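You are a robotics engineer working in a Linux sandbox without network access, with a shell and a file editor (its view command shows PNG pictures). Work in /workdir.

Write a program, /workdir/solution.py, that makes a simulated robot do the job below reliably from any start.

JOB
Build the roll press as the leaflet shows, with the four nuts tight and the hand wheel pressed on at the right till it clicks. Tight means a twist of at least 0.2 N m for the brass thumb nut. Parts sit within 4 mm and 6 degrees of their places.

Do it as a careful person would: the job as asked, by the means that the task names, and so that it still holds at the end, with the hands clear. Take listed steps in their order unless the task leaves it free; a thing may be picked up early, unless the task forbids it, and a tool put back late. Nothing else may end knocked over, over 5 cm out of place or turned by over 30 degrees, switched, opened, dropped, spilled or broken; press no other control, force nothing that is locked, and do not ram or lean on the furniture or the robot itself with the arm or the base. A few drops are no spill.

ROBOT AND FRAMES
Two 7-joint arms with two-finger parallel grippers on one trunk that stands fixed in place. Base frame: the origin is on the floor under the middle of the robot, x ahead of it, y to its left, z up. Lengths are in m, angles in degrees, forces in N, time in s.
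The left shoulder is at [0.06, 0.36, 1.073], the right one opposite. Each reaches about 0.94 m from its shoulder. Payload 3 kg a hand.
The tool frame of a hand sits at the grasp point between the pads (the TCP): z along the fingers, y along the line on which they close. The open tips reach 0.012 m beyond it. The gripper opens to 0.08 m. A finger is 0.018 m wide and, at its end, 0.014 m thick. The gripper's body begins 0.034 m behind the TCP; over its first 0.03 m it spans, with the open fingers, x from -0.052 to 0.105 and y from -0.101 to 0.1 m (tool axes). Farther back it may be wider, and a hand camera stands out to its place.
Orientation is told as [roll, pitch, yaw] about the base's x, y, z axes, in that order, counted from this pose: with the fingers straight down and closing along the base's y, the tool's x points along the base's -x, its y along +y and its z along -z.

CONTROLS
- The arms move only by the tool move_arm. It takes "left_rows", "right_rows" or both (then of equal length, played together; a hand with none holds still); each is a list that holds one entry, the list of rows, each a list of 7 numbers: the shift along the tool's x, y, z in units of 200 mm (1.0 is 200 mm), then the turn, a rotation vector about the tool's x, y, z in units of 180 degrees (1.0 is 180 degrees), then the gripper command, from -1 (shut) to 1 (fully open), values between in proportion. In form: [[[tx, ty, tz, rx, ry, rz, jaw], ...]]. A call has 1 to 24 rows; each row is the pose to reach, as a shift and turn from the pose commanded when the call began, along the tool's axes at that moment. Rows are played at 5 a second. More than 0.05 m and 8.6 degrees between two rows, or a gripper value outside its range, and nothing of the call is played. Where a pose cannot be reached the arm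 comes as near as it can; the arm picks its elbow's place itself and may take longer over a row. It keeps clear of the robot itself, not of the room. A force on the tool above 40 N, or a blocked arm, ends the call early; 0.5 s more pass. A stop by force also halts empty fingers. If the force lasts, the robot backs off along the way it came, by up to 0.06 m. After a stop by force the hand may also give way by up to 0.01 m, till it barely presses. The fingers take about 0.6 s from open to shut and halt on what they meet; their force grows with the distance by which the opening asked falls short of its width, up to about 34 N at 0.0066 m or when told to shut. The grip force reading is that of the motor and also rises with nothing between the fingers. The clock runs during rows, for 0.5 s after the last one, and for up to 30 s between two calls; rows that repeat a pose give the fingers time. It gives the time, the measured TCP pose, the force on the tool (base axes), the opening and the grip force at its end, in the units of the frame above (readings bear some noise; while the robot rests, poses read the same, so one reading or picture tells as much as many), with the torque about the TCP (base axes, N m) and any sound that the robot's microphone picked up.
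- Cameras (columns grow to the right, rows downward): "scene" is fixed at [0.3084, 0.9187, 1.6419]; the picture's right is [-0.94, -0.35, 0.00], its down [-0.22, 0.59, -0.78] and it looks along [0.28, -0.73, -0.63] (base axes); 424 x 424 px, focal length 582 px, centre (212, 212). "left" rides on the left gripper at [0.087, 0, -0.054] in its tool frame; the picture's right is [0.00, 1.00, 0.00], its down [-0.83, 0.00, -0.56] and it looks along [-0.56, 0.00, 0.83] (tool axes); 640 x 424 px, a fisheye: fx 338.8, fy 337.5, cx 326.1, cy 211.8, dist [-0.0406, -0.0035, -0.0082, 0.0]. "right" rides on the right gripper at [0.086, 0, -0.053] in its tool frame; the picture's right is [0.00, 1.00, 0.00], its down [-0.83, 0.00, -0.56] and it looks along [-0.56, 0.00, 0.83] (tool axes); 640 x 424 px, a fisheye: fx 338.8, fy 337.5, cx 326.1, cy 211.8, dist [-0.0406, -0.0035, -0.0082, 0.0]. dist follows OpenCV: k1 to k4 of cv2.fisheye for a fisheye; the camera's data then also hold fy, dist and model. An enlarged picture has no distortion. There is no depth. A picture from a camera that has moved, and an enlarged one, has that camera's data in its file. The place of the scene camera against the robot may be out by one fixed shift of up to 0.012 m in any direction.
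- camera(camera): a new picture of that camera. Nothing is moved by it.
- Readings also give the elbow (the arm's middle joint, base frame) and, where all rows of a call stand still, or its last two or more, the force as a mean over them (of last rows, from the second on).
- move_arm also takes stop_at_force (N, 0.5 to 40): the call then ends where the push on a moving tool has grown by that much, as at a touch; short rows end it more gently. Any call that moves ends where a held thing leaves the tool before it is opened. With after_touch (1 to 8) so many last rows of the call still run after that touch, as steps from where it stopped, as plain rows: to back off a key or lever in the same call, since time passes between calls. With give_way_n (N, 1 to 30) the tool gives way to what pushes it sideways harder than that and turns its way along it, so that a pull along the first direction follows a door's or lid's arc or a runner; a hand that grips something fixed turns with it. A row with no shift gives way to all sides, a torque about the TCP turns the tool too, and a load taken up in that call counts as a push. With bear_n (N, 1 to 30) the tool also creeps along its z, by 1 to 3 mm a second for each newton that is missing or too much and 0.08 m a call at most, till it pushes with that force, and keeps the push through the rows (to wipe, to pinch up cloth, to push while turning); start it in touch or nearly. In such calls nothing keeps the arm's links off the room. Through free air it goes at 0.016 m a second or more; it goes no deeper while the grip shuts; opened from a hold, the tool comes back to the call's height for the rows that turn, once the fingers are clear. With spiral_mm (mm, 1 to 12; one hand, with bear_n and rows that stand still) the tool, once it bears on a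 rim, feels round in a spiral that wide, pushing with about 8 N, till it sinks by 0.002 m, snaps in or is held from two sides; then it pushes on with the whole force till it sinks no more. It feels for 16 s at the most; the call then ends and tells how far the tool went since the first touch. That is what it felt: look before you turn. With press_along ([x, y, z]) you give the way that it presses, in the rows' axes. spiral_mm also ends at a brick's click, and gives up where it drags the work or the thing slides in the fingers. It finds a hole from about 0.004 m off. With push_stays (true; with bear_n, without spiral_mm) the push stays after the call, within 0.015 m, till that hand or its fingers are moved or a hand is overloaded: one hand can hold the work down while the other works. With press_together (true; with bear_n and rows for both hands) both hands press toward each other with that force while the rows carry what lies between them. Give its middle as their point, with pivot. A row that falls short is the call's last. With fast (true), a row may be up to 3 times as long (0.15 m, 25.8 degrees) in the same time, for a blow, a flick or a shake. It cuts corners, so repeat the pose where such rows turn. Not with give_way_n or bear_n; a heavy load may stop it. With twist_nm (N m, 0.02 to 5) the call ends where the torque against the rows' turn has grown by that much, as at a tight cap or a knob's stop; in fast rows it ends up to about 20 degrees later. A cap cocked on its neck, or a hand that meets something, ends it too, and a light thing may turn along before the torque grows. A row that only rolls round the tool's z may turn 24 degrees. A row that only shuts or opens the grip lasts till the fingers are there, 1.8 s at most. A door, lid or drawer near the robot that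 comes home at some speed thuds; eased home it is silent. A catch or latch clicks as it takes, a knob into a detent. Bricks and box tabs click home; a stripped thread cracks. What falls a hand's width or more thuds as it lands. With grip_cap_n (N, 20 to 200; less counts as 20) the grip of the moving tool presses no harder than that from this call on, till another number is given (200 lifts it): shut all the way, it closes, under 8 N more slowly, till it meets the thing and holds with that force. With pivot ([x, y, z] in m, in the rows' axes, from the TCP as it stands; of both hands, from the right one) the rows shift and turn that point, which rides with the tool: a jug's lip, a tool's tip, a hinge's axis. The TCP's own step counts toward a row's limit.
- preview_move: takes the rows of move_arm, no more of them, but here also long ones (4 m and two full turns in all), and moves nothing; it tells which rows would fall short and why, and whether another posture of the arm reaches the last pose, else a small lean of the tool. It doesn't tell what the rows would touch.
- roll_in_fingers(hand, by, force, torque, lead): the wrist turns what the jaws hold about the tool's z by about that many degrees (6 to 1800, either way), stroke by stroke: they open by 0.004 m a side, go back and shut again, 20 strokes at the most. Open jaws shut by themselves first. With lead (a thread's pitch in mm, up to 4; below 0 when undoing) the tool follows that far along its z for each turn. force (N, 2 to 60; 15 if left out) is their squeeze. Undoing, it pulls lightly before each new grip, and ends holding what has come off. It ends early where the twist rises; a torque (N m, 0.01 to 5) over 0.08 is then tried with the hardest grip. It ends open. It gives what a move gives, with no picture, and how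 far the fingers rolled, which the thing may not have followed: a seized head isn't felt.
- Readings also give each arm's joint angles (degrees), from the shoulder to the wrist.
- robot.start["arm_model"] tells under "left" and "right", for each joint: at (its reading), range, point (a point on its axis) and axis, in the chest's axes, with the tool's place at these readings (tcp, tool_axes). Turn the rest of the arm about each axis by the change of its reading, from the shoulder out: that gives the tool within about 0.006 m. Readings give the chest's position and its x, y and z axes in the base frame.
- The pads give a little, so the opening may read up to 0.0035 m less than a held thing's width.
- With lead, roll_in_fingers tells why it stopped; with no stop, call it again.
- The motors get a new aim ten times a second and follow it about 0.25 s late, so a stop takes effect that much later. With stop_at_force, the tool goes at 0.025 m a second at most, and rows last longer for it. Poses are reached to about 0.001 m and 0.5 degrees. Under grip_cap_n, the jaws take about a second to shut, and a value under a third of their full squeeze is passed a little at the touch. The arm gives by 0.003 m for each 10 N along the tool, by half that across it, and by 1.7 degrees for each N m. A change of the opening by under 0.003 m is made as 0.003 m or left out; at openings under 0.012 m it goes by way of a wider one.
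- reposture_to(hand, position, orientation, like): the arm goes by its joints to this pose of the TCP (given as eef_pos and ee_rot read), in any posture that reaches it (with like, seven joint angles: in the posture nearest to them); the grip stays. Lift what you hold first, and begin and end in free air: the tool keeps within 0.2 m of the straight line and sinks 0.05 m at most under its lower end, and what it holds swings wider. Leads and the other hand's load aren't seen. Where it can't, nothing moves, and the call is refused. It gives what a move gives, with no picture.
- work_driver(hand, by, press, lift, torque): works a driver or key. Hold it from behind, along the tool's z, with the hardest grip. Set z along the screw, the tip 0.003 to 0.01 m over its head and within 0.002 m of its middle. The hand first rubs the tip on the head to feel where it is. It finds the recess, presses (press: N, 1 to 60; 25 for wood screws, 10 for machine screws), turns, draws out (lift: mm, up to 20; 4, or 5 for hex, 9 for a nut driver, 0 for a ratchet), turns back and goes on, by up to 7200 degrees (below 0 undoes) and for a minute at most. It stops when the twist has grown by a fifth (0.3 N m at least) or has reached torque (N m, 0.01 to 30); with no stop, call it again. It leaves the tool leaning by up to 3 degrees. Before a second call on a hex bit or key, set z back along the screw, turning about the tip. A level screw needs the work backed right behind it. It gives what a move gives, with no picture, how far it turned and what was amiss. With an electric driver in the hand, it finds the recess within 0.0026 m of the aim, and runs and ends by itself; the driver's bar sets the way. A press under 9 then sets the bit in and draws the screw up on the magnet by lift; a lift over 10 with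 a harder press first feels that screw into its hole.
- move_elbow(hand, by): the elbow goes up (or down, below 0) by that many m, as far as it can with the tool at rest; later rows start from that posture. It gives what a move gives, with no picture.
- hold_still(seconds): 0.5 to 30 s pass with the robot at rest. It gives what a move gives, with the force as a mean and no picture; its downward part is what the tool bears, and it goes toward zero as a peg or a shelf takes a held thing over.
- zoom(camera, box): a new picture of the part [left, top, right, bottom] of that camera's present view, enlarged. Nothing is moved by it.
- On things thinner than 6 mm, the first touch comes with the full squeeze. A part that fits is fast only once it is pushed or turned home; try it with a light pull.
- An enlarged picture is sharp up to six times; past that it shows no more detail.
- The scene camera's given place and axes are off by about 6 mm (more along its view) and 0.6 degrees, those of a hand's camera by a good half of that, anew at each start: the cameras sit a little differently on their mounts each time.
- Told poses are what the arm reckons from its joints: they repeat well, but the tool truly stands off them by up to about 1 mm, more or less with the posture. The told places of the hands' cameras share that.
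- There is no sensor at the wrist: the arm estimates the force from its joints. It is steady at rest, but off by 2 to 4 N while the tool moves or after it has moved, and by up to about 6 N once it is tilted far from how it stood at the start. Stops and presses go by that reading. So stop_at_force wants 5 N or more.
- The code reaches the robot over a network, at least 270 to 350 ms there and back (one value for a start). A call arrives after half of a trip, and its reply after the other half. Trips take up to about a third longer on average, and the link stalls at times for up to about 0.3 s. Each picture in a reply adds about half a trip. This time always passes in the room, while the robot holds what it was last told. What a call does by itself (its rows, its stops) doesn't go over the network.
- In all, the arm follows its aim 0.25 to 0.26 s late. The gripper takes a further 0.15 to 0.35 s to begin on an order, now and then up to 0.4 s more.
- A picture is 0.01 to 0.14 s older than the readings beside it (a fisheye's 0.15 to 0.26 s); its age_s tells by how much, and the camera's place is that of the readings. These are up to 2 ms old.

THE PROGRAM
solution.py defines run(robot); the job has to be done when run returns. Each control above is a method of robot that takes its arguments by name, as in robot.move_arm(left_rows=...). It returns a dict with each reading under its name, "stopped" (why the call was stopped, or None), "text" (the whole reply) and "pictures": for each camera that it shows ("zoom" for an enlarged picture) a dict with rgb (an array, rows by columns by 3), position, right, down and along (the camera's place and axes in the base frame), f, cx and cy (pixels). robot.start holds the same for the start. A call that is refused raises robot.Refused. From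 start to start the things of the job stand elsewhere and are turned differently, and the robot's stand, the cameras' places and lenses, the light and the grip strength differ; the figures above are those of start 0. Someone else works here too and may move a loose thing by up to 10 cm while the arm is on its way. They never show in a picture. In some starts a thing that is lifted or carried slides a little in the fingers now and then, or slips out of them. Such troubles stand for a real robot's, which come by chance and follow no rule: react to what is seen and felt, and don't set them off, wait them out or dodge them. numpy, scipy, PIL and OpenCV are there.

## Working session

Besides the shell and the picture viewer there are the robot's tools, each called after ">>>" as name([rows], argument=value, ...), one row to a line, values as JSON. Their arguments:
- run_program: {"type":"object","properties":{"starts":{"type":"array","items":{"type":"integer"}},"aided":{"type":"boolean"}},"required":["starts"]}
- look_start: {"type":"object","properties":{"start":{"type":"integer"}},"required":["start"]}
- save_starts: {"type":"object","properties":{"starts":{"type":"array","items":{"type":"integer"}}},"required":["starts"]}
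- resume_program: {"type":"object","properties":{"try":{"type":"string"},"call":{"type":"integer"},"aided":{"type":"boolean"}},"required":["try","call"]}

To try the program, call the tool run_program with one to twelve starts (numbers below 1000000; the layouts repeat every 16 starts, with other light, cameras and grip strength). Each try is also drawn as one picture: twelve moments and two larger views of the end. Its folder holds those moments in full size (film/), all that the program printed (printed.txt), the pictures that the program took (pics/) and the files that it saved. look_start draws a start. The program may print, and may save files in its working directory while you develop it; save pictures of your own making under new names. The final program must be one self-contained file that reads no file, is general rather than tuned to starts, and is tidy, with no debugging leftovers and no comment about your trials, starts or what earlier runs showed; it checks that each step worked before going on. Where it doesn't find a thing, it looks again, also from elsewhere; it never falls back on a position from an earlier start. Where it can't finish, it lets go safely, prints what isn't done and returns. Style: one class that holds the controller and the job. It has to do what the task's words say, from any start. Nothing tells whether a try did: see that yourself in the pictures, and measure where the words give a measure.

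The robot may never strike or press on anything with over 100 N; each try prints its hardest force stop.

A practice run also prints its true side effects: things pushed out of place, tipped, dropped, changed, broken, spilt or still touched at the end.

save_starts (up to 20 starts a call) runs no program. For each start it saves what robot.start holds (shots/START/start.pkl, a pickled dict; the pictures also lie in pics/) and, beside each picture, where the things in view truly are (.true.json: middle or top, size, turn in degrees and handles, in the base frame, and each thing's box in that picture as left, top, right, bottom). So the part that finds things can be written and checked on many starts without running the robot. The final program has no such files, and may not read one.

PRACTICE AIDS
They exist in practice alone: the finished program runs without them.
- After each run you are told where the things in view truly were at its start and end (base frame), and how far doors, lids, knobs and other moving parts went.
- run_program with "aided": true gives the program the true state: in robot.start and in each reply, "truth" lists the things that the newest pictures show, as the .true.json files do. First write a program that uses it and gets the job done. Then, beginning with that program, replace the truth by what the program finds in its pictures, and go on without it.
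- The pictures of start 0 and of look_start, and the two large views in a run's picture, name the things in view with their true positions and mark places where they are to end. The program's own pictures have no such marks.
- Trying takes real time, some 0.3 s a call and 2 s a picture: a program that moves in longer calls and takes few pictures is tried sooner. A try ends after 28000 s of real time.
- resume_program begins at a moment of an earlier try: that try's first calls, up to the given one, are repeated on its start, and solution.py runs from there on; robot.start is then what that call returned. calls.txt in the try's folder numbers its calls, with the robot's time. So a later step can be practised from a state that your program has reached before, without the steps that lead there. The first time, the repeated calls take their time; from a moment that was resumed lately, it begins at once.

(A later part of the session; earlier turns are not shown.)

View /workdir/v/a.png

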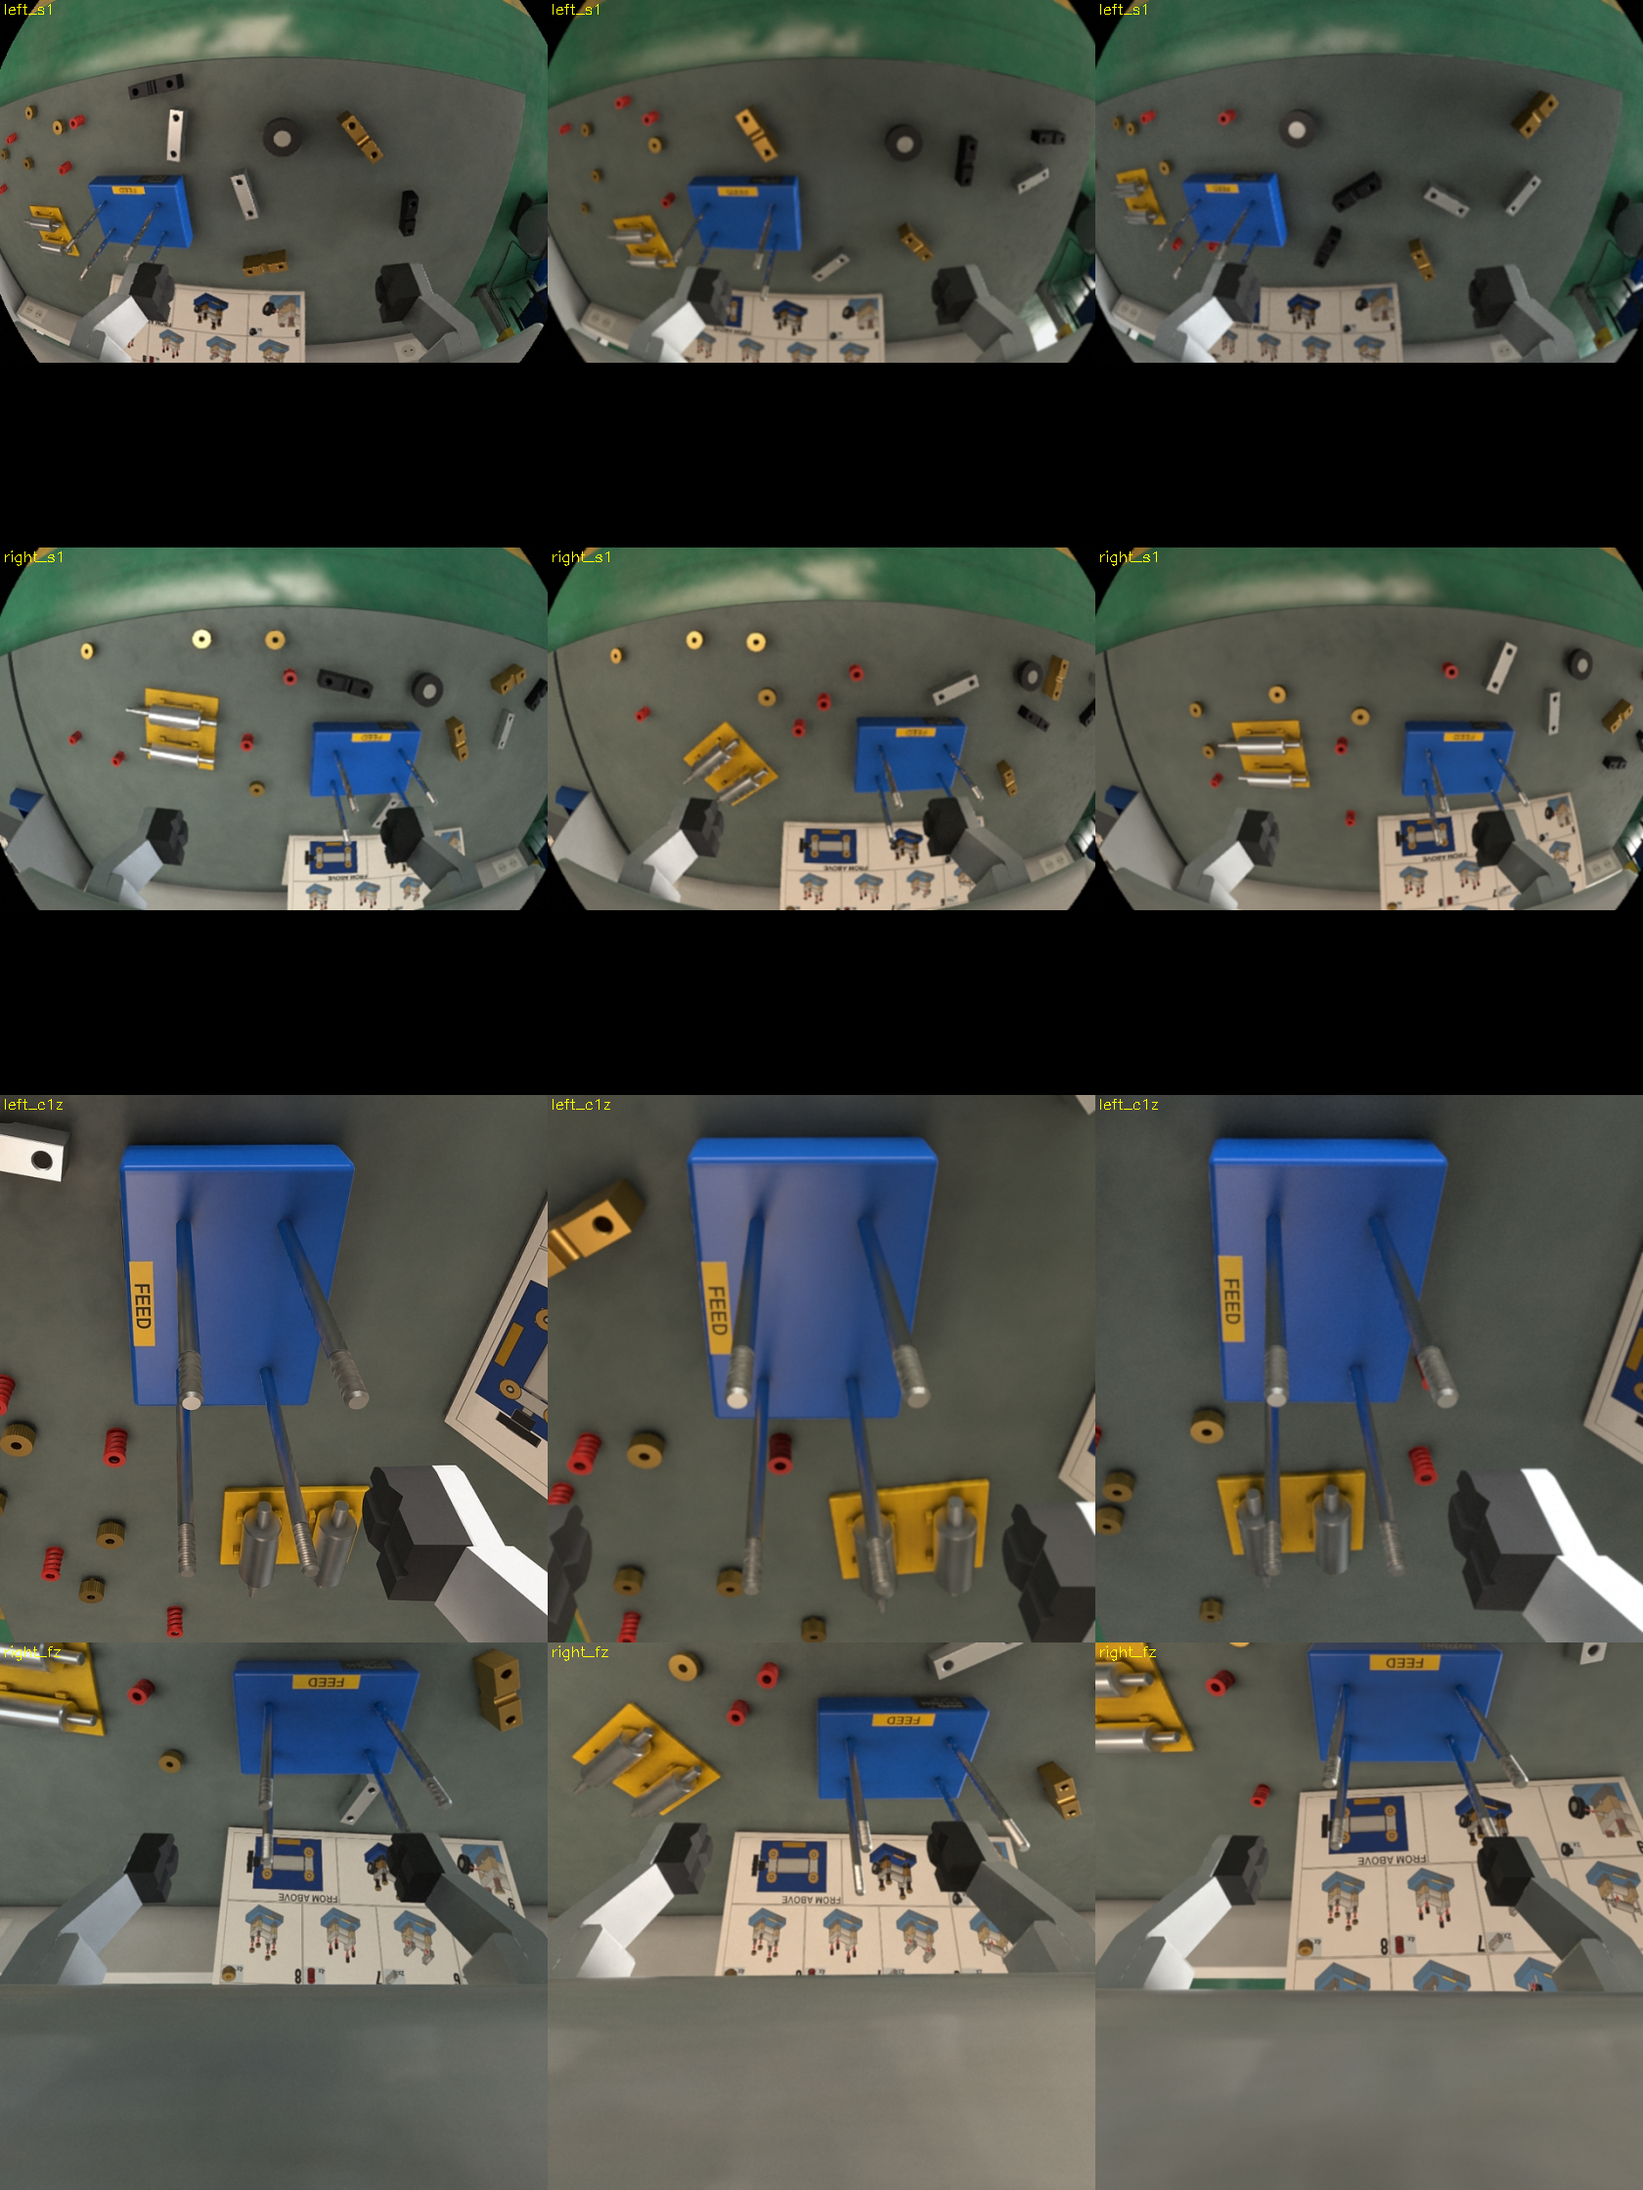

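```bash
cd /workdir; cat > dev/geo.py <<'E'
"""Builds the hand roll press of the leaflet. Lengths are in m; a pose is a 4 x 4 matrix."""
import itertools
from types import SimpleNamespace

import cv2
import numpy as np
from scipy import ndimage
from scipy.spatial.transform import Rotation

MM = 0.001
X, Y, Z = np.eye(3)


# ---------------------------------------------------------------- poses

def unit(v):
    return v / (np.linalg.norm(v, axis=-1, keepdims=True) + 1e-12)


def pose(at=(0, 0, 0), axes=np.eye(3)):
    out = np.eye(4)
    out[:3, :3], out[:3, 3] = axes, at
    return out


def turn(vector):
    """The turn by a rotation vector in degrees, as a pose."""
    return pose(axes=Rotation.from_rotvec(np.asarray(vector, float), degrees=True).as_matrix())


def turn_of(frame):
    return Rotation.from_matrix(frame[:3, :3]).as_rotvec(degrees=True)


def inv(frame):
    return pose(-frame[:3, :3].T @ frame[:3, 3], frame[:3, :3].T)


def carry(frame, points):
    return np.asarray(points) @ frame[:3, :3].T + frame[:3, 3]


def nudge(change):
    """A small change, given as a shift in mm and a turn in degrees."""
    return pose(np.asarray(change[:3]) * MM) @ turn(change[3:6])


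def heading(vector):
    return np.degrees(np.arctan2(vector[1], vector[0]))


def wrap(angle, period=360.0):
    return (angle + period / 2) % period - period / 2


# ---------------------------------------------------------------- shapes, given in mm

def box(middle, size, bevel=0.4):
    return SimpleNamespace(middle=np.array(middle) * MM, half=np.array(size) * MM / 2, axis=None, bevel=bevel * MM)


def rod(middle, axis, diameter, length, bevel=0.0):
    half = np.full(3, diameter * MM / 2)
    half[axis] = length * MM / 2
    return SimpleNamespace(middle=np.array(middle) * MM, half=half, axis=axis, bevel=bevel * MM,
                           radius=diameter * MM / 2)


def gap_to(solid, points):
    """Signed distance of points from a solid."""
    off = np.abs(points - solid.middle)
    if solid.axis is None:
        over = off - solid.half
    else:
        across = np.sqrt(np.maximum((off ** 2).sum(-1) - off[..., solid.axis] ** 2, 0))
        over = np.stack([across - solid.radius, off[..., solid.axis] - solid.half[solid.axis]], -1)
    return np.linalg.norm(np.maximum(over, 0), axis=-1) + np.minimum(over.max(-1), 0)


def hit_depth(solid, eye, rays, shrink=0.0):
    """How many ray lengths from the eye each ray enters the solid; inf for a miss."""
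    start, half = eye - solid.middle, solid.half - shrink
    rays = np.where(np.abs(rays) < 1e-9, 1e-9, rays)
    ends = np.stack([(-half - start) / rays, (half - start) / rays])
    near, far = ends.min(0).max(-1), ends.max(0).min(-1)
    if solid.axis is not None:
        flat = np.arange(3) != solid.axis
        a, b = (rays[..., flat] ** 2).sum(-1), rays[..., flat] @ start[flat]
        root = b * b - a * (start[flat] @ start[flat] - (solid.radius - shrink) ** 2)
        width = np.sqrt(np.maximum(root, 0))
        near = np.maximum(near, (-b - width) / a)
        far = np.where(root > 0, np.minimum(far, (-b + width) / a), -np.inf)
    return np.where((near < far) & (near > 0), near, np.inf)


def line(start, end, step):
    """Edge samples (point, direction) along a line."""
    count = max(int(np.linalg.norm(end - start) / step), 2)
    points = start + np.outer((np.arange(count) + 0.5) / count, end - start)
    return np.hstack([points, np.tile(unit(end - start), (count, 1))])


def circle(middle, axis, radius, step):
    count = max(int(2 * np.pi * radius / step), 16)
    angle = np.arange(count)[:, None] * 2 * np.pi / count
    u, v = np.eye(3)[(axis + 1) % 3], np.eye(3)[(axis + 2) % 3]
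    return np.hstack([middle + radius * (np.cos(angle) * u + np.sin(angle) * v), np.cos(angle) * v - np.sin(angle) * u])


def solid_edges(solid, eye, step):
    """Edge samples of one solid as seen from the eye. Well rounded edges count only on the outline."""
    found = []
    if solid.axis is not None:
        along = np.eye(3)[solid.axis]
        half = solid.half[solid.axis]
        to_eye = (eye - solid.middle) * (1 - along)
        cosine = solid.radius / max(np.linalg.norm(to_eye), 1e-6)
        for side in (-1, 1):
            if side * (eye - solid.middle) @ along > half or not solid.bevel:
                found.append(circle(solid.middle + side * half * along, solid.axis, solid.radius - solid.bevel, step))
            else:
                found.append(circle(solid.middle + side * (half - solid.bevel) * along, solid.axis, solid.radius, step))
            if cosine < 1:
                out = cosine * unit(to_eye) + side * np.sqrt(1 - cosine ** 2) * np.cross(along, unit(to_eye))
                flank, reach = solid.middle + solid.radius * out, (half - solid.bevel) * along
                found.append(line(flank - reach, flank + reach, step))
        return found
    for axis, a, b in itertools.product(range(3), (-1, 1), (-1, 1)):
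        along, u, v = np.eye(3)[axis], a * np.eye(3)[(axis + 1) % 3], b * np.eye(3)[(axis + 2) % 3]
        core = solid.middle + (u + v) * (solid.half - solid.bevel)
        facing = sum((eye - core) @ n > solid.bevel for n in (u, v))
        if facing == 0 or (facing == 2 and solid.bevel > MM):
            continue
        out = unit(u + v) if facing == 2 else unit(np.cross(along, eye - core))
        edge = core + solid.bevel * out * np.sign(out @ (u + v))
        reach = along * (solid.half[axis] - solid.bevel)
        found.append(line(edge - reach, edge + reach, step))
    return found


def shape(solids, grooves=(), marks=(), step=1.5):
    """A thing made of solids, with grooves cut across the first one and further edges (marks) on its faces."""
    marks = list(marks)
    for groove in grooves:
        along = np.eye(3)[groove.axis] * solids[0].half[groove.axis]
        for side in (-1, 1):
            rim = circle(groove.middle + side * along, groove.axis, groove.radius, step * MM)
            marks.append(rim[gap_to(solids[0], rim[:, :3]) < 1e-6])
            lip = groove.middle + side * groove.radius * X
            marks.append(line(lip - along, lip + along, step * MM))
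    return SimpleNamespace(solids=solids, grooves=grooves, marks=marks, step=step * MM)


def seen_edges(thing, eye):
    """The edge samples of a shape that it does not hide itself."""
    edges = np.vstack([part for solid in thing.solids for part in solid_edges(solid, eye, thing.step)])
    for groove in thing.grooves:
        edges = edges[gap_to(groove, edges[:, :3]) > 0]
    edges = np.vstack([edges, *thing.marks])
    for solid in thing.solids:
        shrink = max(0.15 * MM, 1.05 * solid.bevel if solid.axis is None else 0)
        rays = edges[:, :3] - eye
        hidden = hit_depth(solid, eye, rays, shrink) < 1
        if solid.axis is not None and solid.bevel:
            hidden &= hit_depth(solid, eye, rays) < 1 - 2 * solid.bevel / np.linalg.norm(rays, axis=1)
        edges = edges[~hidden]
    return edges


# ---------------------------------------------------------------- pictures

def to_pixels(view, points):
    """Pixels of points given in the camera's frame."""
    x, y, z = np.moveaxis(points, -1, 0)
    if view.dist is None:
        scale = 1 / np.maximum(z, 1e-3)
    else:
        radius = np.hypot(x, y) + 1e-12
        angle = np.minimum(np.arctan2(radius, z), 1.5)
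        scale = angle * np.polyval([*view.dist[::-1], 1], angle ** 2) / radius
    return np.stack([x * scale, y * scale], -1) * view.focal + view.centre


def to_rays(view, pixels):
    """Unit rays through pixels, in the camera's frame."""
    flat = (pixels - view.centre) / view.focal
    if view.dist is None:
        return unit(np.concatenate([flat, np.ones_like(flat[..., :1])], -1))
    radius = np.linalg.norm(flat, axis=-1, keepdims=True)
    angle = radius
    for _ in range(6):
        angle = np.minimum(radius / np.polyval([*view.dist[::-1], 1], angle ** 2), 1.5)
    return np.concatenate([unit(flat) * np.sin(angle), np.cos(angle)], -1)


def in_picture(view, pixels, border=2):
    return ((pixels > border) & (pixels < np.array(view.lab.shape[1::-1]) - 1 - border)).all(-1)


def sample(image, pixels):
    flat = pixels.reshape(-1, pixels.shape[-2], 2).astype(np.float32)
    out = cv2.remap(image, flat[..., 0], flat[..., 1], cv2.INTER_LINEAR, borderMode=cv2.BORDER_REPLICATE)
    return out.reshape(pixels.shape[:-1] + image.shape[2:])


def lay_edges(view, thing, frame, covers=()):
    """Points, pixels and pixel normals of a shape's edges. Poses are in the camera's frame."""
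    edges = seen_edges(thing, inv(frame)[:3, 3])
    points = carry(frame, edges[:, :3])
    pixels = to_pixels(view, points)
    keep = in_picture(view, pixels, 4) & (points[:, 2] > 0.02)
    for cover, place in covers:
        eye = inv(place)
        for solid in cover.solids:
            keep &= hit_depth(solid, eye[:3, 3], points @ eye[:3, :3].T, -0.7 * MM) > 1
    along = unit(to_pixels(view, carry(frame, edges[:, :3] + 0.1 * MM * edges[:, 3:])) - pixels)
    return edges[keep, :3], pixels[keep], (along[:, ::-1] * [1, -1])[keep]


def find_edges(view, pixels, normals, reach):
    """The offset of the likeliest colour edge across each sample, and how far to trust it."""
    steps = np.arange(-np.ceil(reach) - 1, np.ceil(reach) + 2)
    across = pixels[:, None] + steps[:, None] * normals[:, None]
    along = normals[:, None, ::-1] * [1, -1]
    profile = sum(sample(view.lab, across + k * along) for k in (-1.5, 0, 1.5)) / 3
    slope = np.linalg.norm(ndimage.gaussian_filter1d(profile, 1.0, axis=1, order=1, mode="nearest"), axis=2)
    before, here, after = slope[:, :-2], slope[:, 1:-1], slope[:, 2:]
    merit = np.where((here >= before) & (here > after), np.sqrt(here) * np.exp(-(steps[1:-1] / reach) ** 2), 0)
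    best = np.arange(len(pixels)), merit.argmax(1)
    fine = (before[best] - after[best]) / np.minimum(2 * (before[best] - 2 * here[best] + after[best]), -1e-6)
    trust = np.clip((here[best] - 0.35) / 1.2, 0, 1) * (merit[best] > 0)
    return steps[1:-1][best[1]] + np.clip(fine, -1, 1), trust


def fit_edges(terms, spread, reaches, start=None):
    """Finds the numbers that lay shapes on their edges in pictures.

    A term is (view, shape, the shape's pose in the camera as a function of the numbers, covers). The numbers
    are expected within spread of zero. Reaches are the search widths in mm, round by round. Gives the numbers
    and, for each term, the share of its edges that were found where they should be.
    """
    spread = np.asarray(spread, float)
    numbers = np.zeros(len(spread)) if start is None else np.array(start, float)
    shares = []
    for reach in reaches:
        matches, shares = [], []
        for view, thing, place, covers in terms:
            frame = place(numbers)
            points, pixels, normals = lay_edges(view, thing, frame, covers)
            if len(points) < 8:
                shares.append(0.0)
                continue
            per_mm = view.focal[0] * MM / np.median(np.linalg.norm(carry(frame, points), axis=1))
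            width = max(reach * per_mm, 1.6)
            offsets, trust = find_edges(view, pixels, normals, width)
            shares.append(float(np.mean(trust * (np.abs(offsets) < max(0.5 * per_mm, 1.0)))))
            matches.append((view, place, points, pixels + offsets[:, None] * normals, normals, trust, width / 3))
        if not matches:
            break

        def misses(values):
            return np.concatenate([((to_pixels(view, carry(place(values), points)) - aims) * normals).sum(1) / scale
                                   for view, place, points, aims, normals, _, scale in matches])

        miss = misses(numbers)
        slopes = np.stack([misses(numbers + 0.01 * axis) - miss for axis in np.eye(len(numbers))], 1) / 0.01
        trust = np.concatenate([match[5] for match in matches])
        step = np.zeros(len(numbers))
        for _ in range(5):
            weighted = slopes.T * (trust / (1 + (miss + slopes @ step) ** 2))
            step = -np.linalg.solve(weighted @ slopes + np.diag(4 / spread ** 2),
                                    weighted @ miss + 4 * numbers / spread ** 2)
        numbers += step
    return numbers, shares
E
cat > dev/off.py <<'E'
import pickle,sys,glob,json
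sys.path.insert(0,'/workdir/dev')
from geo import *
np.set_printoptions(suppress=True,precision=3,linewidth=200)
s_,c_=0.5626,0.8267
MOUNT=pose([0.0868,0,-0.0533],np.array([[0,1,0],unit(np.array([-c_,0,-s_])),unit(np.array([-s_,0,c_]))]).T)
def mkview(pc):
    A=np.stack([pc['right'],pc['down'],pc['along']],1); u,_,vt=np.linalg.svd(A)
    lab=cv2.cvtColor(pc['rgb'].astype(np.float32)/255,cv2.COLOR_RGB2Lab)
    return SimpleNamespace(rgb=pc['rgb'],lab=lab,told=pose(pc['position'],u@vt),focal=np.array([pc['f'],pc.get('fy',pc['f'])]),centre=np.array([pc['cx'],pc['cy']])-0.5,dist=pc.get('dist'),pc=pc)
def load(p): return mkview(pickle.load(open(p,'rb')))
def draw(view,items,scale=1,crop=None):
    im=cv2.resize(view.rgb[:,:,::-1],None,fx=scale,fy=scale,interpolation=cv2.INTER_CUBIC)
    allp=[]
    for thing,frame in items:
        _,px,_=lay_edges(view,thing,frame); allp.append(px)
        for p in px: cv2.circle(im,tuple(np.round(((p+0.5)*scale-0.5)*16).astype(int)),10,(0,255,0),-1,cv2.LINE_AA,4)
    if crop:
        p=np.vstack(allp)*scale; lo=np.maximum(p.min(0)-crop,0).astype(int); hi=(p.max(0)+crop).astype(int); im=im[lo[1]:hi[1],lo[0]:hi[0]]
    return im
def tile(ims,cols,size,out):
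    o=[]
    for im in ims:
        s=size/max(im.shape[:2]); im=cv2.resize(im,None,fx=s,fy=s,interpolation=cv2.INTER_AREA if s<1 else cv2.INTER_CUBIC); o.append(im)
    H=max(i.shape[0] for i in o); W=max(i.shape[1] for i in o)
    o=[cv2.copyMakeBorder(i,0,H-i.shape[0],0,W-i.shape[1],0) for i in o]
    while len(o)%cols: o.append(o[0]*0)
    cv2.imwrite(out,np.vstack([np.hstack(o[r:r+cols]) for r in range(0,len(o),cols)]))
E
cat > /tmp/t.py <<'E'
import sys; sys.path.insert(0,'dev')
from off import *
def base(g):
    L,W,px,py,tip,lx0,lx1,ly,bev,h=g
    marks=[]
    c=[np.array([x,y,h+0.2])*MM for x,y in [(lx0,-ly),(lx0,ly),(lx1,ly),(lx1,-ly)]]
    for i in range(4): marks.append(line(c[i],c[(i+1)%4],1.5*MM))
    return shape([box([0,0,h/2],[L,W,h],bev)]+[rod([a*px,b*py,(h+tip)/2],2,8,tip-h,0.9) for a in(-1,1) for b in(-1,1)],marks=marks,step=2.5)
g=np.array([120,170,27,51.5,171,-57.3,-44.7,30.3,2.5,40.])
ys={0:-0.1,1:0.1,3:0,7:0.2,11:-0.1,14:-0.1}
def cal(st,h,g,suffix='z',show=None):
    vs=[load(f'runs/005_start{st}/{h}_c{i}{suffix}.pkl') for i in range(4)]
    B=pose([0.78,ys[st],0.74]); m=base(g)
    f=lambda v:(lambda x: inv(v.told@nudge(x[:6]))@B@nudge([*x[6:9],0,0,x[9]]))
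    x,sh=fit_edges([(v,m,f(v),()) for v in vs],[4,4,4,.5,.5,.5,20,20,20,5],[10,8,6,4,3,2,1.5,1,1])
    fr=[]
    for v in vs:
        F=f(v)(x)
        y,s=fit_edges([(v,m,lambda y:F@nudge(y),())],[3,3,3,1,1,1],[1.5,1,0.7,0.7]); fr.append(F@nudge(y))
        if show is not None: print('     ',y,np.round(s,2))
    print(st,h,x,np.round(sh,2))
    return vs,fr,m
if __name__=='__main__':
    ims=[]
    for st in ys:
        for h in('left','right'):
            vs,fr,m=cal(st,h,g,show=True if st==3 else None)
            if st==3 and h=='left': ims=[draw(v,[(m,F)],2,20) for v,F in zip(vs,fr)]
    tile(ims[:2],2,800,'v/a.png')
E
time python3 /tmp/t.py
```

```text
0 left [ 1.057  1.044  0.338  0.329  0.16   0.003  0.7   -0.451 -0.444  0.167] [0.65 0.76 0.68 0.66]
0 right [ 3.603  2.608 -9.269  0.306 -0.433  0.12   0.097 -1.362 -0.782 -0.577] [0.65 0.76 0.76 0.67]
1 left [ 0.696  0.532 -1.377  0.085 -0.092  0.315  0.058 -0.741 -0.839  0.02 ] [0.53 0.78 0.62 0.59]
1 right [-2.98  -1.314 -3.866  0.113  0.133 -0.191 -1.04  -0.058  0.023  0.263] [0.54 0.64 0.62 0.68]
      [-0.081 -0.257  0.519 -0.101 -0.2   -0.1  ] [0.5]
      [-0.115  0.15  -0.944  0.275  0.056 -0.019] [0.8]
      [ 0.306  0.253 -0.102  0.067 -0.055  0.164] [0.63]
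      [-0.454  0.031  0.094  0.033  0.312  0.172] [0.64]
3 left [-2.136 -3.089  2.364  0.085 -0.111 -0.058 -0.05   0.744 -1.364  0.313] [0.35 0.71 0.6  0.57]
      [ 0.498  0.1   -0.273  0.096 -0.274  0.119] [0.65]
      [ 0.156  0.12   0.04   0.194 -0.122  0.003] [0.83]
      [ 0.154  0.132 -0.501  0.106  0.009 -0.091] [0.7]
      [-0.061  0.019 -0.276 -0.038  0.354 -0.032] [0.67]
3 right [ 3.119  1.374  7.625  0.573 -0.167  0.588  0.323  1.096 -1.191 -0.438] [0.6  0.76 0.69 0.62]
7 left [-1.319  3.874 -6.457  0.814  0.07  -0.146 -0.369 -0.15  -1.877  0.046] [0.64 0.75 0.69 0.61]
7 right [ 2.29   1.886 -0.261 -0.43   0.057  0.457  0.687  0.736 -2.331 -0.36 ] [0.51 0.61 0.59 0.63]
11 left [ 4.073  0.033  7.082  0.126 -0.185 -0.136 -0.636  0.286 -3.543  0.109] [0.53 0.69 0.61 0.66]
11 right [-0.626  0.833  4.853 -0.01  -0.163  0.798  0.249 -0.695 -0.805 -0.505] [0.47 0.75 0.58 0.64]
14 left [ 1.874 -1.428  8.106  0.215  0.084  0.388  0.841  1.379 -0.494 -0.255] [0.51 0.66 0.61 0.65]
14 right [-1.066 -2.406 -3.174  0.003 -0.036 -0.369 -0.207  0.674 -0.835  0.309] [0.48 0.67 0.53 0.55]
real	0m3.326s
user	0m3.449s
sys	0m0.085s
```

View /workdir/v/a.png

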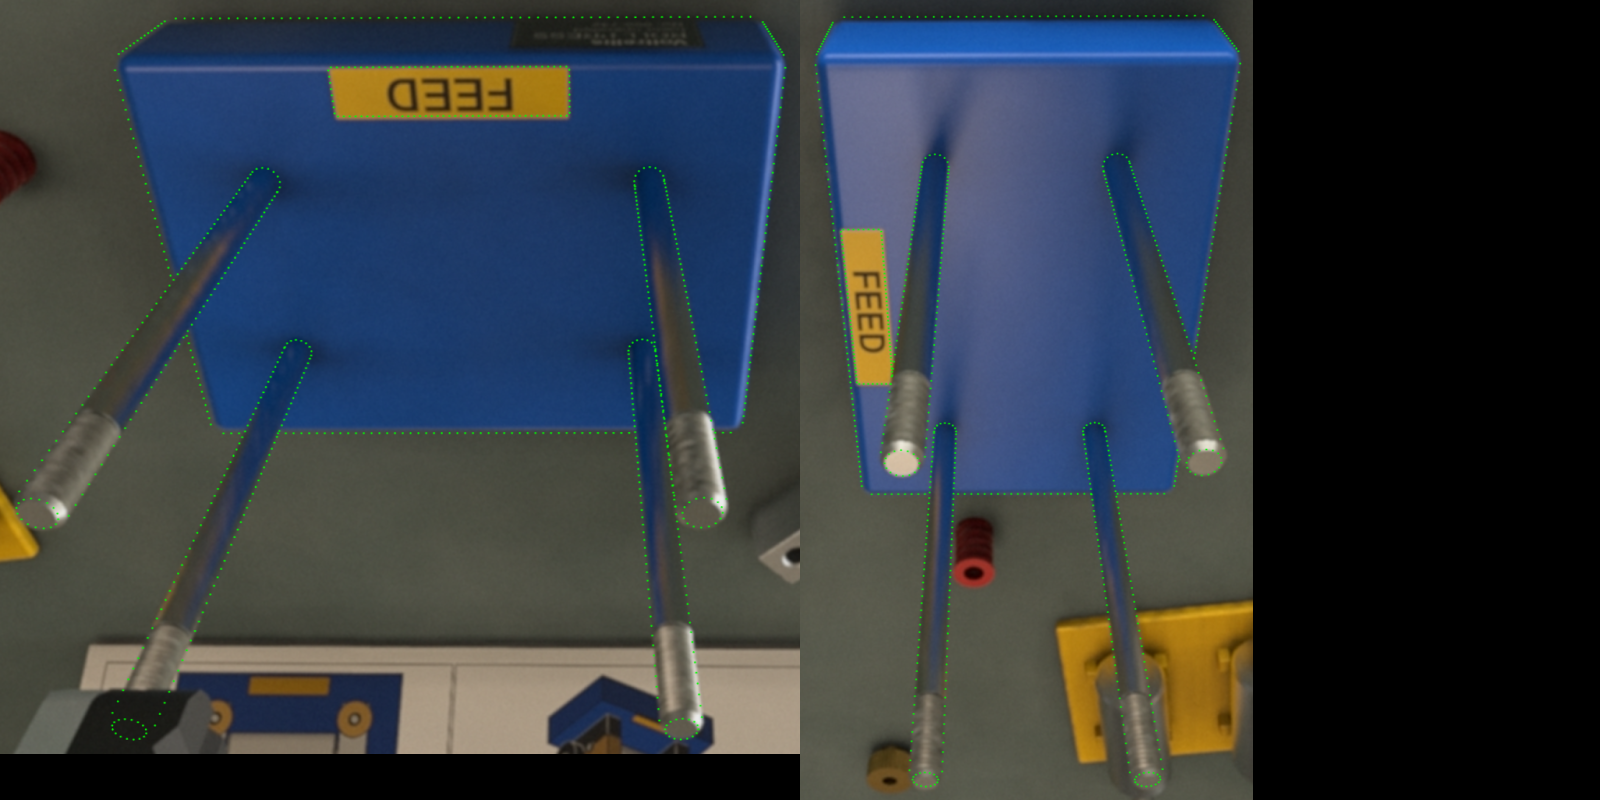

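```bash
cd /workdir; cat >> dev/off.py <<'E'

from scipy.spatial import cKDTree
def fit_shape(build,g,gs,groups,reaches):
    """groups: list of dict(views, place(v,x), x, spread, cover(v,x))"""
    g=np.array(g,float); g0=g.copy(); gs=np.array(gs,float); free=np.where(gs>0)[0]
    for reach in reaches:
        m=build(g); ms=[build(g+0.05*np.eye(len(g))[k]) for k in free]
        H=np.diag(1/gs[free]**2); b=(g-g0)[free]/gs[free]**2; back=[]; tot=[]
        for G in groups:
            J=[];Jg=[];r=[];w=[]
            for i,v in enumerate(G['views']):
                F=G['place'](i,v,G['x']); cov=G.get('cover',lambda v,x:())(v,G['x'])
                pts,px,n=lay_edges(v,m,F,cov)
                if len(pts)<8: continue
                per=v.focal[0]*MM/np.median(np.linalg.norm(carry(F,pts),axis=1)); wd=max(reach*per,1.6)
                o,t=find_edges(v,px,n,wd); sc=wd/3
                cols=[]
                for mk in ms:
                    pts2,px2,n2=lay_edges(v,mk,F); d,j=cKDTree(pts2).query(pts)
                    c=((px2[j]-px)*n2[j]).sum(1)*np.sign((n2[j]*n).sum(1))/0.05
                    t=t*(np.abs(c)<4*per)*(np.abs((n2[j]*n).sum(1))>0.9); cols.append(c)
                Jg.append(np.stack(cols,1)/sc)
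                J.append(np.stack([((to_pixels(v,carry(G['place'](i,v,G['x']+0.01*e),pts))-px)*n).sum(1)/0.01 for e in np.eye(len(G['x']))],1)/sc)
                r.append(-o/sc); w.append(t/(1+(o/sc)**2)); tot.append(np.mean(t*(np.abs(o)<max(0.5*per,1))))
            J,Jg,r,w=map(np.concatenate,(J,Jg,r,w)); w=w/4
            sp=np.array(G['spread'],float)
            A=(J.T*w)@J+np.diag(1/sp**2); C=(J.T*w)@Jg; a=(J.T*w)@r+G['x']/sp**2
            Ai=np.linalg.inv(A); H=H+(Jg.T*w)@Jg-C.T@Ai@C; b=b+(Jg.T*w)@r-C.T@Ai@a; back.append((Ai,C,a))
        dg=-np.linalg.solve(H,b); g[free]+=dg
        for G,(Ai,C,a) in zip(groups,back): G['x']=G['x']-Ai@(a+C@dg)
    print('g',g.round(2),'share',np.mean(tot).round(3),'sd',np.sqrt(np.diag(np.linalg.inv(H))).round(2))
    return g
E
cat > /tmp/t2.py <<'E'
import sys; sys.path.insert(0,'dev'); sys.path.insert(0,'/tmp')
from off import *
from t import ys
def base(g):
    L,W,px,py,tip,lx0,lx1,ly,bev,h,d,pb,lz=g
    marks=[]
    c=[np.array([x,y,h+lz])*MM for x,y in [(lx0,-ly),(lx0,ly),(lx1,ly),(lx1,-ly)]]
    for i in range(4): marks.append(line(c[i],c[(i+1)%4],1.5*MM))
    return shape([box([0,0,h/2],[L,W,h],bev)]+[rod([a*px,b*py,(h+tip-3)/2],2,d,tip-h+3,pb) for a in(-1,1) for b in(-1,1)],marks=marks,step=2.5)
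g=np.array([120,170,27,51.5,171,-57.3,-44.7,30.3,2.5,40.,8,0.9,0.2])
groups=[]
for st in ys:
  for h in ('left','right'):
    vs=[load(f'runs/005_start{st}/{h}_c{i}z.pkl') for i in range(4)]
    B=pose([0.78,ys[st],0.74])
    def place(i,v,x,B=B): return inv(v.told@nudge(x[:6])@nudge(x[10+6*i:16+6*i]))@B@nudge([*x[6:9],0,0,x[9]])
    G=dict(views=vs,place=place,x=np.zeros(34),spread=[4,4,6,.5,.5,.5,1,1,1,.3]+[.3,.3,.3,.06,.06,.06]*4)
    m=base(g)
    G['x'],_=fit_edges([(v,m,(lambda x,i=i,v=v:place(i,v,x)),()) for i,v in enumerate(vs)],G['spread'],[10,8,6,4,3,2]); groups.append(G)
for k in range(2):
    g=fit_shape(base,g,[2,2,1,1,2,2,2,2,1,2,0.5,.3,.5],groups,[2,1.5,1.2,1,0.8])
for G in groups: print(G['x'][:10].round(2), np.sqrt((G['x'][10:].reshape(4,6)**2).mean(0)).round(2))
E
time python3 /tmp/t2.py
```

```text
g [119.29 169.19  26.99  51.7  171.6  -57.12 -43.78  30.03   4.27  41.11   7.75   0.95   0.12] share 0.83 sd [0.21 0.3  0.05 0.09 0.31 0.1  0.08 0.06 0.1  0.11 0.02 0.01 0.05]
g [119.33 169.23  26.98  51.7  171.69 -57.12 -43.78  30.03   4.45  41.3    7.74   0.95   0.04] share 0.831 sd [0.21 0.3  0.05 0.09 0.31 0.1  0.08 0.06 0.1  0.11 0.02 0.01 0.05]
[ 1.62 -0.91  1.72 -0.01  0.    0.13  0.5  -0.59 -0.54 -0.  ] [0.06 0.12 0.16 0.04 0.02 0.02]
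[ 2.17  0.25 -8.03 -0.14 -0.11 -0.24 -0.14 -1.34 -0.55 -0.05] [0.1  0.1  0.16 0.04 0.02 0.01]
[ 0.61  0.61 -1.52  0.01 -0.08  0.27  0.07 -0.69 -0.74  0.07] [0.06 0.05 0.16 0.05 0.03 0.03]
[-2.15 -1.27 -3.67  0.09 -0.07  0.03 -0.94 -0.32 -0.34 -0.04] [0.08 0.08 0.08 0.04 0.01 0.03]
[-1.95 -2.61  1.81 -0.02 -0.22  0.07 -0.26  0.32 -0.45  0.15] [0.06 0.06 0.18 0.08 0.04 0.03]
[ 1.48 -0.32  8.44  0.16  0.15  0.22  0.13  0.59 -0.48  0.04] [0.11 0.04 0.11 0.09 0.03 0.02]
[-1.23  1.66 -5.7   0.31  0.02 -0.19 -0.51 -0.35 -1.03  0.04] [0.1  0.07 0.17 0.06 0.02 0.04]
[ 0.98  2.33 -0.63 -0.54  0.34  0.2  -0.55  0.65 -0.41  0.01] [0.12 0.1  0.2  0.03 0.05 0.02]
[ 3.95 -0.71  6.56 -0.31 -0.24 -0.18 -0.72 -0.07 -1.1   0.14] [0.06 0.12 0.14 0.06 0.05 0.02]
[-1.83  1.02  4.17 -0.15  0.12  0.37 -0.07 -0.61 -0.12 -0.  ] [0.15 0.11 0.12 0.03 0.03 0.02]
[ 0.46 -1.01  8.04  0.28  0.32  0.29  0.37  1.15 -0.49 -0.03] [0.06 0.09 0.14 0.06 0.03 0.04]
[-0.2  -2.43 -3.32 -0.06 -0.2  -0.21 -0.18  0.82 -0.93  0.08] [0.13 0.06 0.16 0.05 0.04 0.03]
real	0m22.456s
user	0m37.564s
sys	0m0.212s
```

```bash
cd /workdir; cat > /tmp/t3.py <<'E'
import sys; sys.path.insert(0,'dev')
from off import *
def base():
    h=40.7;c=[np.array([x,y,h])*MM for x,y in [(-57.1,-30),(-57.1,30),(-43.8,30),(-43.8,-30)]]
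    return shape([box([0,0,h/2],[119.3,169.2,h],4.3)]+[rod([a*27,b*51.7,103],2,7.75,136,.95) for a in(-1,1) for b in(-1,1)],marks=[line(c[i],c[(i+1)%4],1.5*MM) for i in range(4)],step=2.5)
vs=[load(f'runs/004_start12/base{i}z.pkl') for i in range(5)]
B=pose([0.78,0.1,0.74]); m=base()
x,sh=fit_edges([(v,m,(lambda x,v=v: inv(v.told@nudge(x[:6]))@B@nudge([*x[6:9],0,0,x[9]])),()) for v in vs],[4,4,6,.5,.5,.5,20,20,1,5],[10,8,6,4,3,2,1.5,1,1]); print(x,sh)
C=nudge(x[:6]); ims=[]
def block(h,gr):
    def b(g):
        hx,d,ch,gd,bev=g
        return shape([box([0,0,h/2],[76,20,h],bev)],[rod([0,0,z],1,gd,22) for z in gr],[circle(np.array([s*hx,0,h-dz])*MM,2,r*MM,1*MM) for s in(-1,1) for r,dz in ((d/2,ch),(d/2+ch,0))],1.0)
    return b
def run(name,build,g,gs,P,yaw,C,spread=[5,5,1,.3,.3,3]):
    vs=[load(f'runs/003_start12/{name}{i}z.pkl') for i in range(2)]
    T=pose(P)@turn([0,0,yaw])
    place=lambda i,v,x: inv(v.told@C@nudge(x[6+6*i:12+6*i]))@T@nudge(x[:6])
    k=1 if C is not None and np.any(C!=np.eye(4)) else 8
    G=dict(views=vs,place=place,x=np.zeros(18),spread=list(spread)+[.4*k,.4*k,.4*k,.1,.1,.1]*2)
    G['x'],_=fit_edges([(v,build(g),(lambda x,i=i,v=v:place(i,v,x)),()) for i,v in enumerate(vs)],G['spread'],[8,6,4,3,2])
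    print(name); g=fit_shape(build,g,gs,[G],[3,2,2,1.5,1,1,.7,.5,.5]); print(G['x'].round(1))
    for i,v in enumerate(vs): ims.append(draw(v,[(build(g),place(i,v,G['x']))],2,20))
run('sad',block(28,[28]),[27,9.4,1,12.6,.4],[1,1,.5,1,.3],[0.638,0.317,0.74],-78+90,C)
run('mid',block(35,[0,35]),[27,9.4,1,12.6,.4],[1,1,.5,1,.3],[0.756,0.258,0.74],-15+90,C)
run('cap',block(25,[0]),[27,9.4,1,12.6,.4],[1,1,.5,1,.3],[0.841,0.395,0.74],147+90,C)
def wheel(g):
    D,H,t,d,c=g
    return shape([rod([0,0,H-t/2],2,D,t),rod([0,0,(H-t)/2],2,d,H-t)],marks=[circle(np.array([0,0,H+.3])*MM,2,c/2*MM,MM)],step=1.)
run('wheel',wheel,[50,35,15,22,22],[5,5,5,5,5],[0.646,0.163,0.74],0,C,[15,15,.3,.1,.1,.1])
I=np.eye(4)
def nut(g):
    D,t,d,c=g
    return shape([rod([0,0,16-t/2],2,D,t),rod([0,0,(16-t)/2],2,d,16-t)],marks=[circle(np.array([0,0,16])*MM,2,c/2*MM,MM*.6)],step=.6)
run('nut',nut,[25.7,12,18,8.5],[0.1,2,3,1],[0.659,-0.075,0.74],0,I,[1,1,.3,.1,.1,.1])
def spr(g):
    D,H,c=g
    return shape([rod([0,0,H/2],2,D,H)],marks=[circle(np.array([0,0,H])*MM,2,c/2*MM,MM*.6)],step=.6)
run('spr',spr,[18,25,9.5],[.1,1,1],[0.772,-0.096,0.74],0,I,[1,1,.3,.1,.1,.1])
tile(ims,4,380,'v/a.png')
E
time python3 /tmp/t3.py
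```

```text
[-1.715 -1.387  3.11  -0.038  0.177  0.041 -0.389  0.242 -0.083  0.252] [0.8698539733886719, 0.863542914390564, 0.8396964073181152, 0.9471656680107117, 0.8249915838241577]
sad
g [27.04  8.98  1.09 13.8   0.84] share 0.93 sd [0.06 0.49 0.28 0.1  0.13]
[ 0.4  0.5 -0.8  0.2 -0.1  0.7  0.1  0.2 -0.2 -0.   0.   0.  -0.1 -0.2 -0.1  0.  -0.  -0. ]
mid
g [26.96  8.95  1.02 13.01  0.98] share 0.812 sd [0.05 0.08 0.05 0.07 0.1 ]
[ 0.5 -0.2 -0.8 -0.2 -0.   0.5 -0.   0.1 -0.1 -0.  -0.  -0.   0.  -0.  -0.1  0.  -0.   0. ]
cap
g [26.93  8.7   0.34 13.48  0.42] share 0.902 sd [0.06 0.09 0.06 0.18 0.1 ]
[-0.6  0.1 -1.   0.8  0.1  0.7 -0.   0.1  0.2 -0.  -0.1 -0.  -0.   0.2 -0.3  0.1  0.   0.1]
wheel
g [51.3  31.79 14.04 23.67 22.13] share 0.947 sd [0.14 0.12 0.07 0.2  0.1 ]
[ 4.7  7.9 -0.1 -0.  -0.   0.   0.2 -0.1 -0.1 -0.   0.  -0.  -0.2  0.1  0.1  0.  -0.   0.1]
nut
g [25.73 11.04 15.49  8.67] share 0.978 sd [0.09 0.09 0.27 0.09]
[ 0.3  0.4  0.   0.   0.1 -0.  -2.  -2.1 -0.9  0.  -0.  -0.  -2.1 -2.4  0.5 -0.  -0.  -0. ]
spr
g [17.97 25.21  9.18] share 0.946 sd [0.08 0.17 0.09]
[ 0.3  0.5  0.   0.1 -0.   0.  -2.2 -1.3 -0.3  0.  -0.  -0.  -2.6 -2.  -1.4  0.  -0.  -0. ]
real	0m1.699s
user	0m1.801s
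sys	0m0.116s
```

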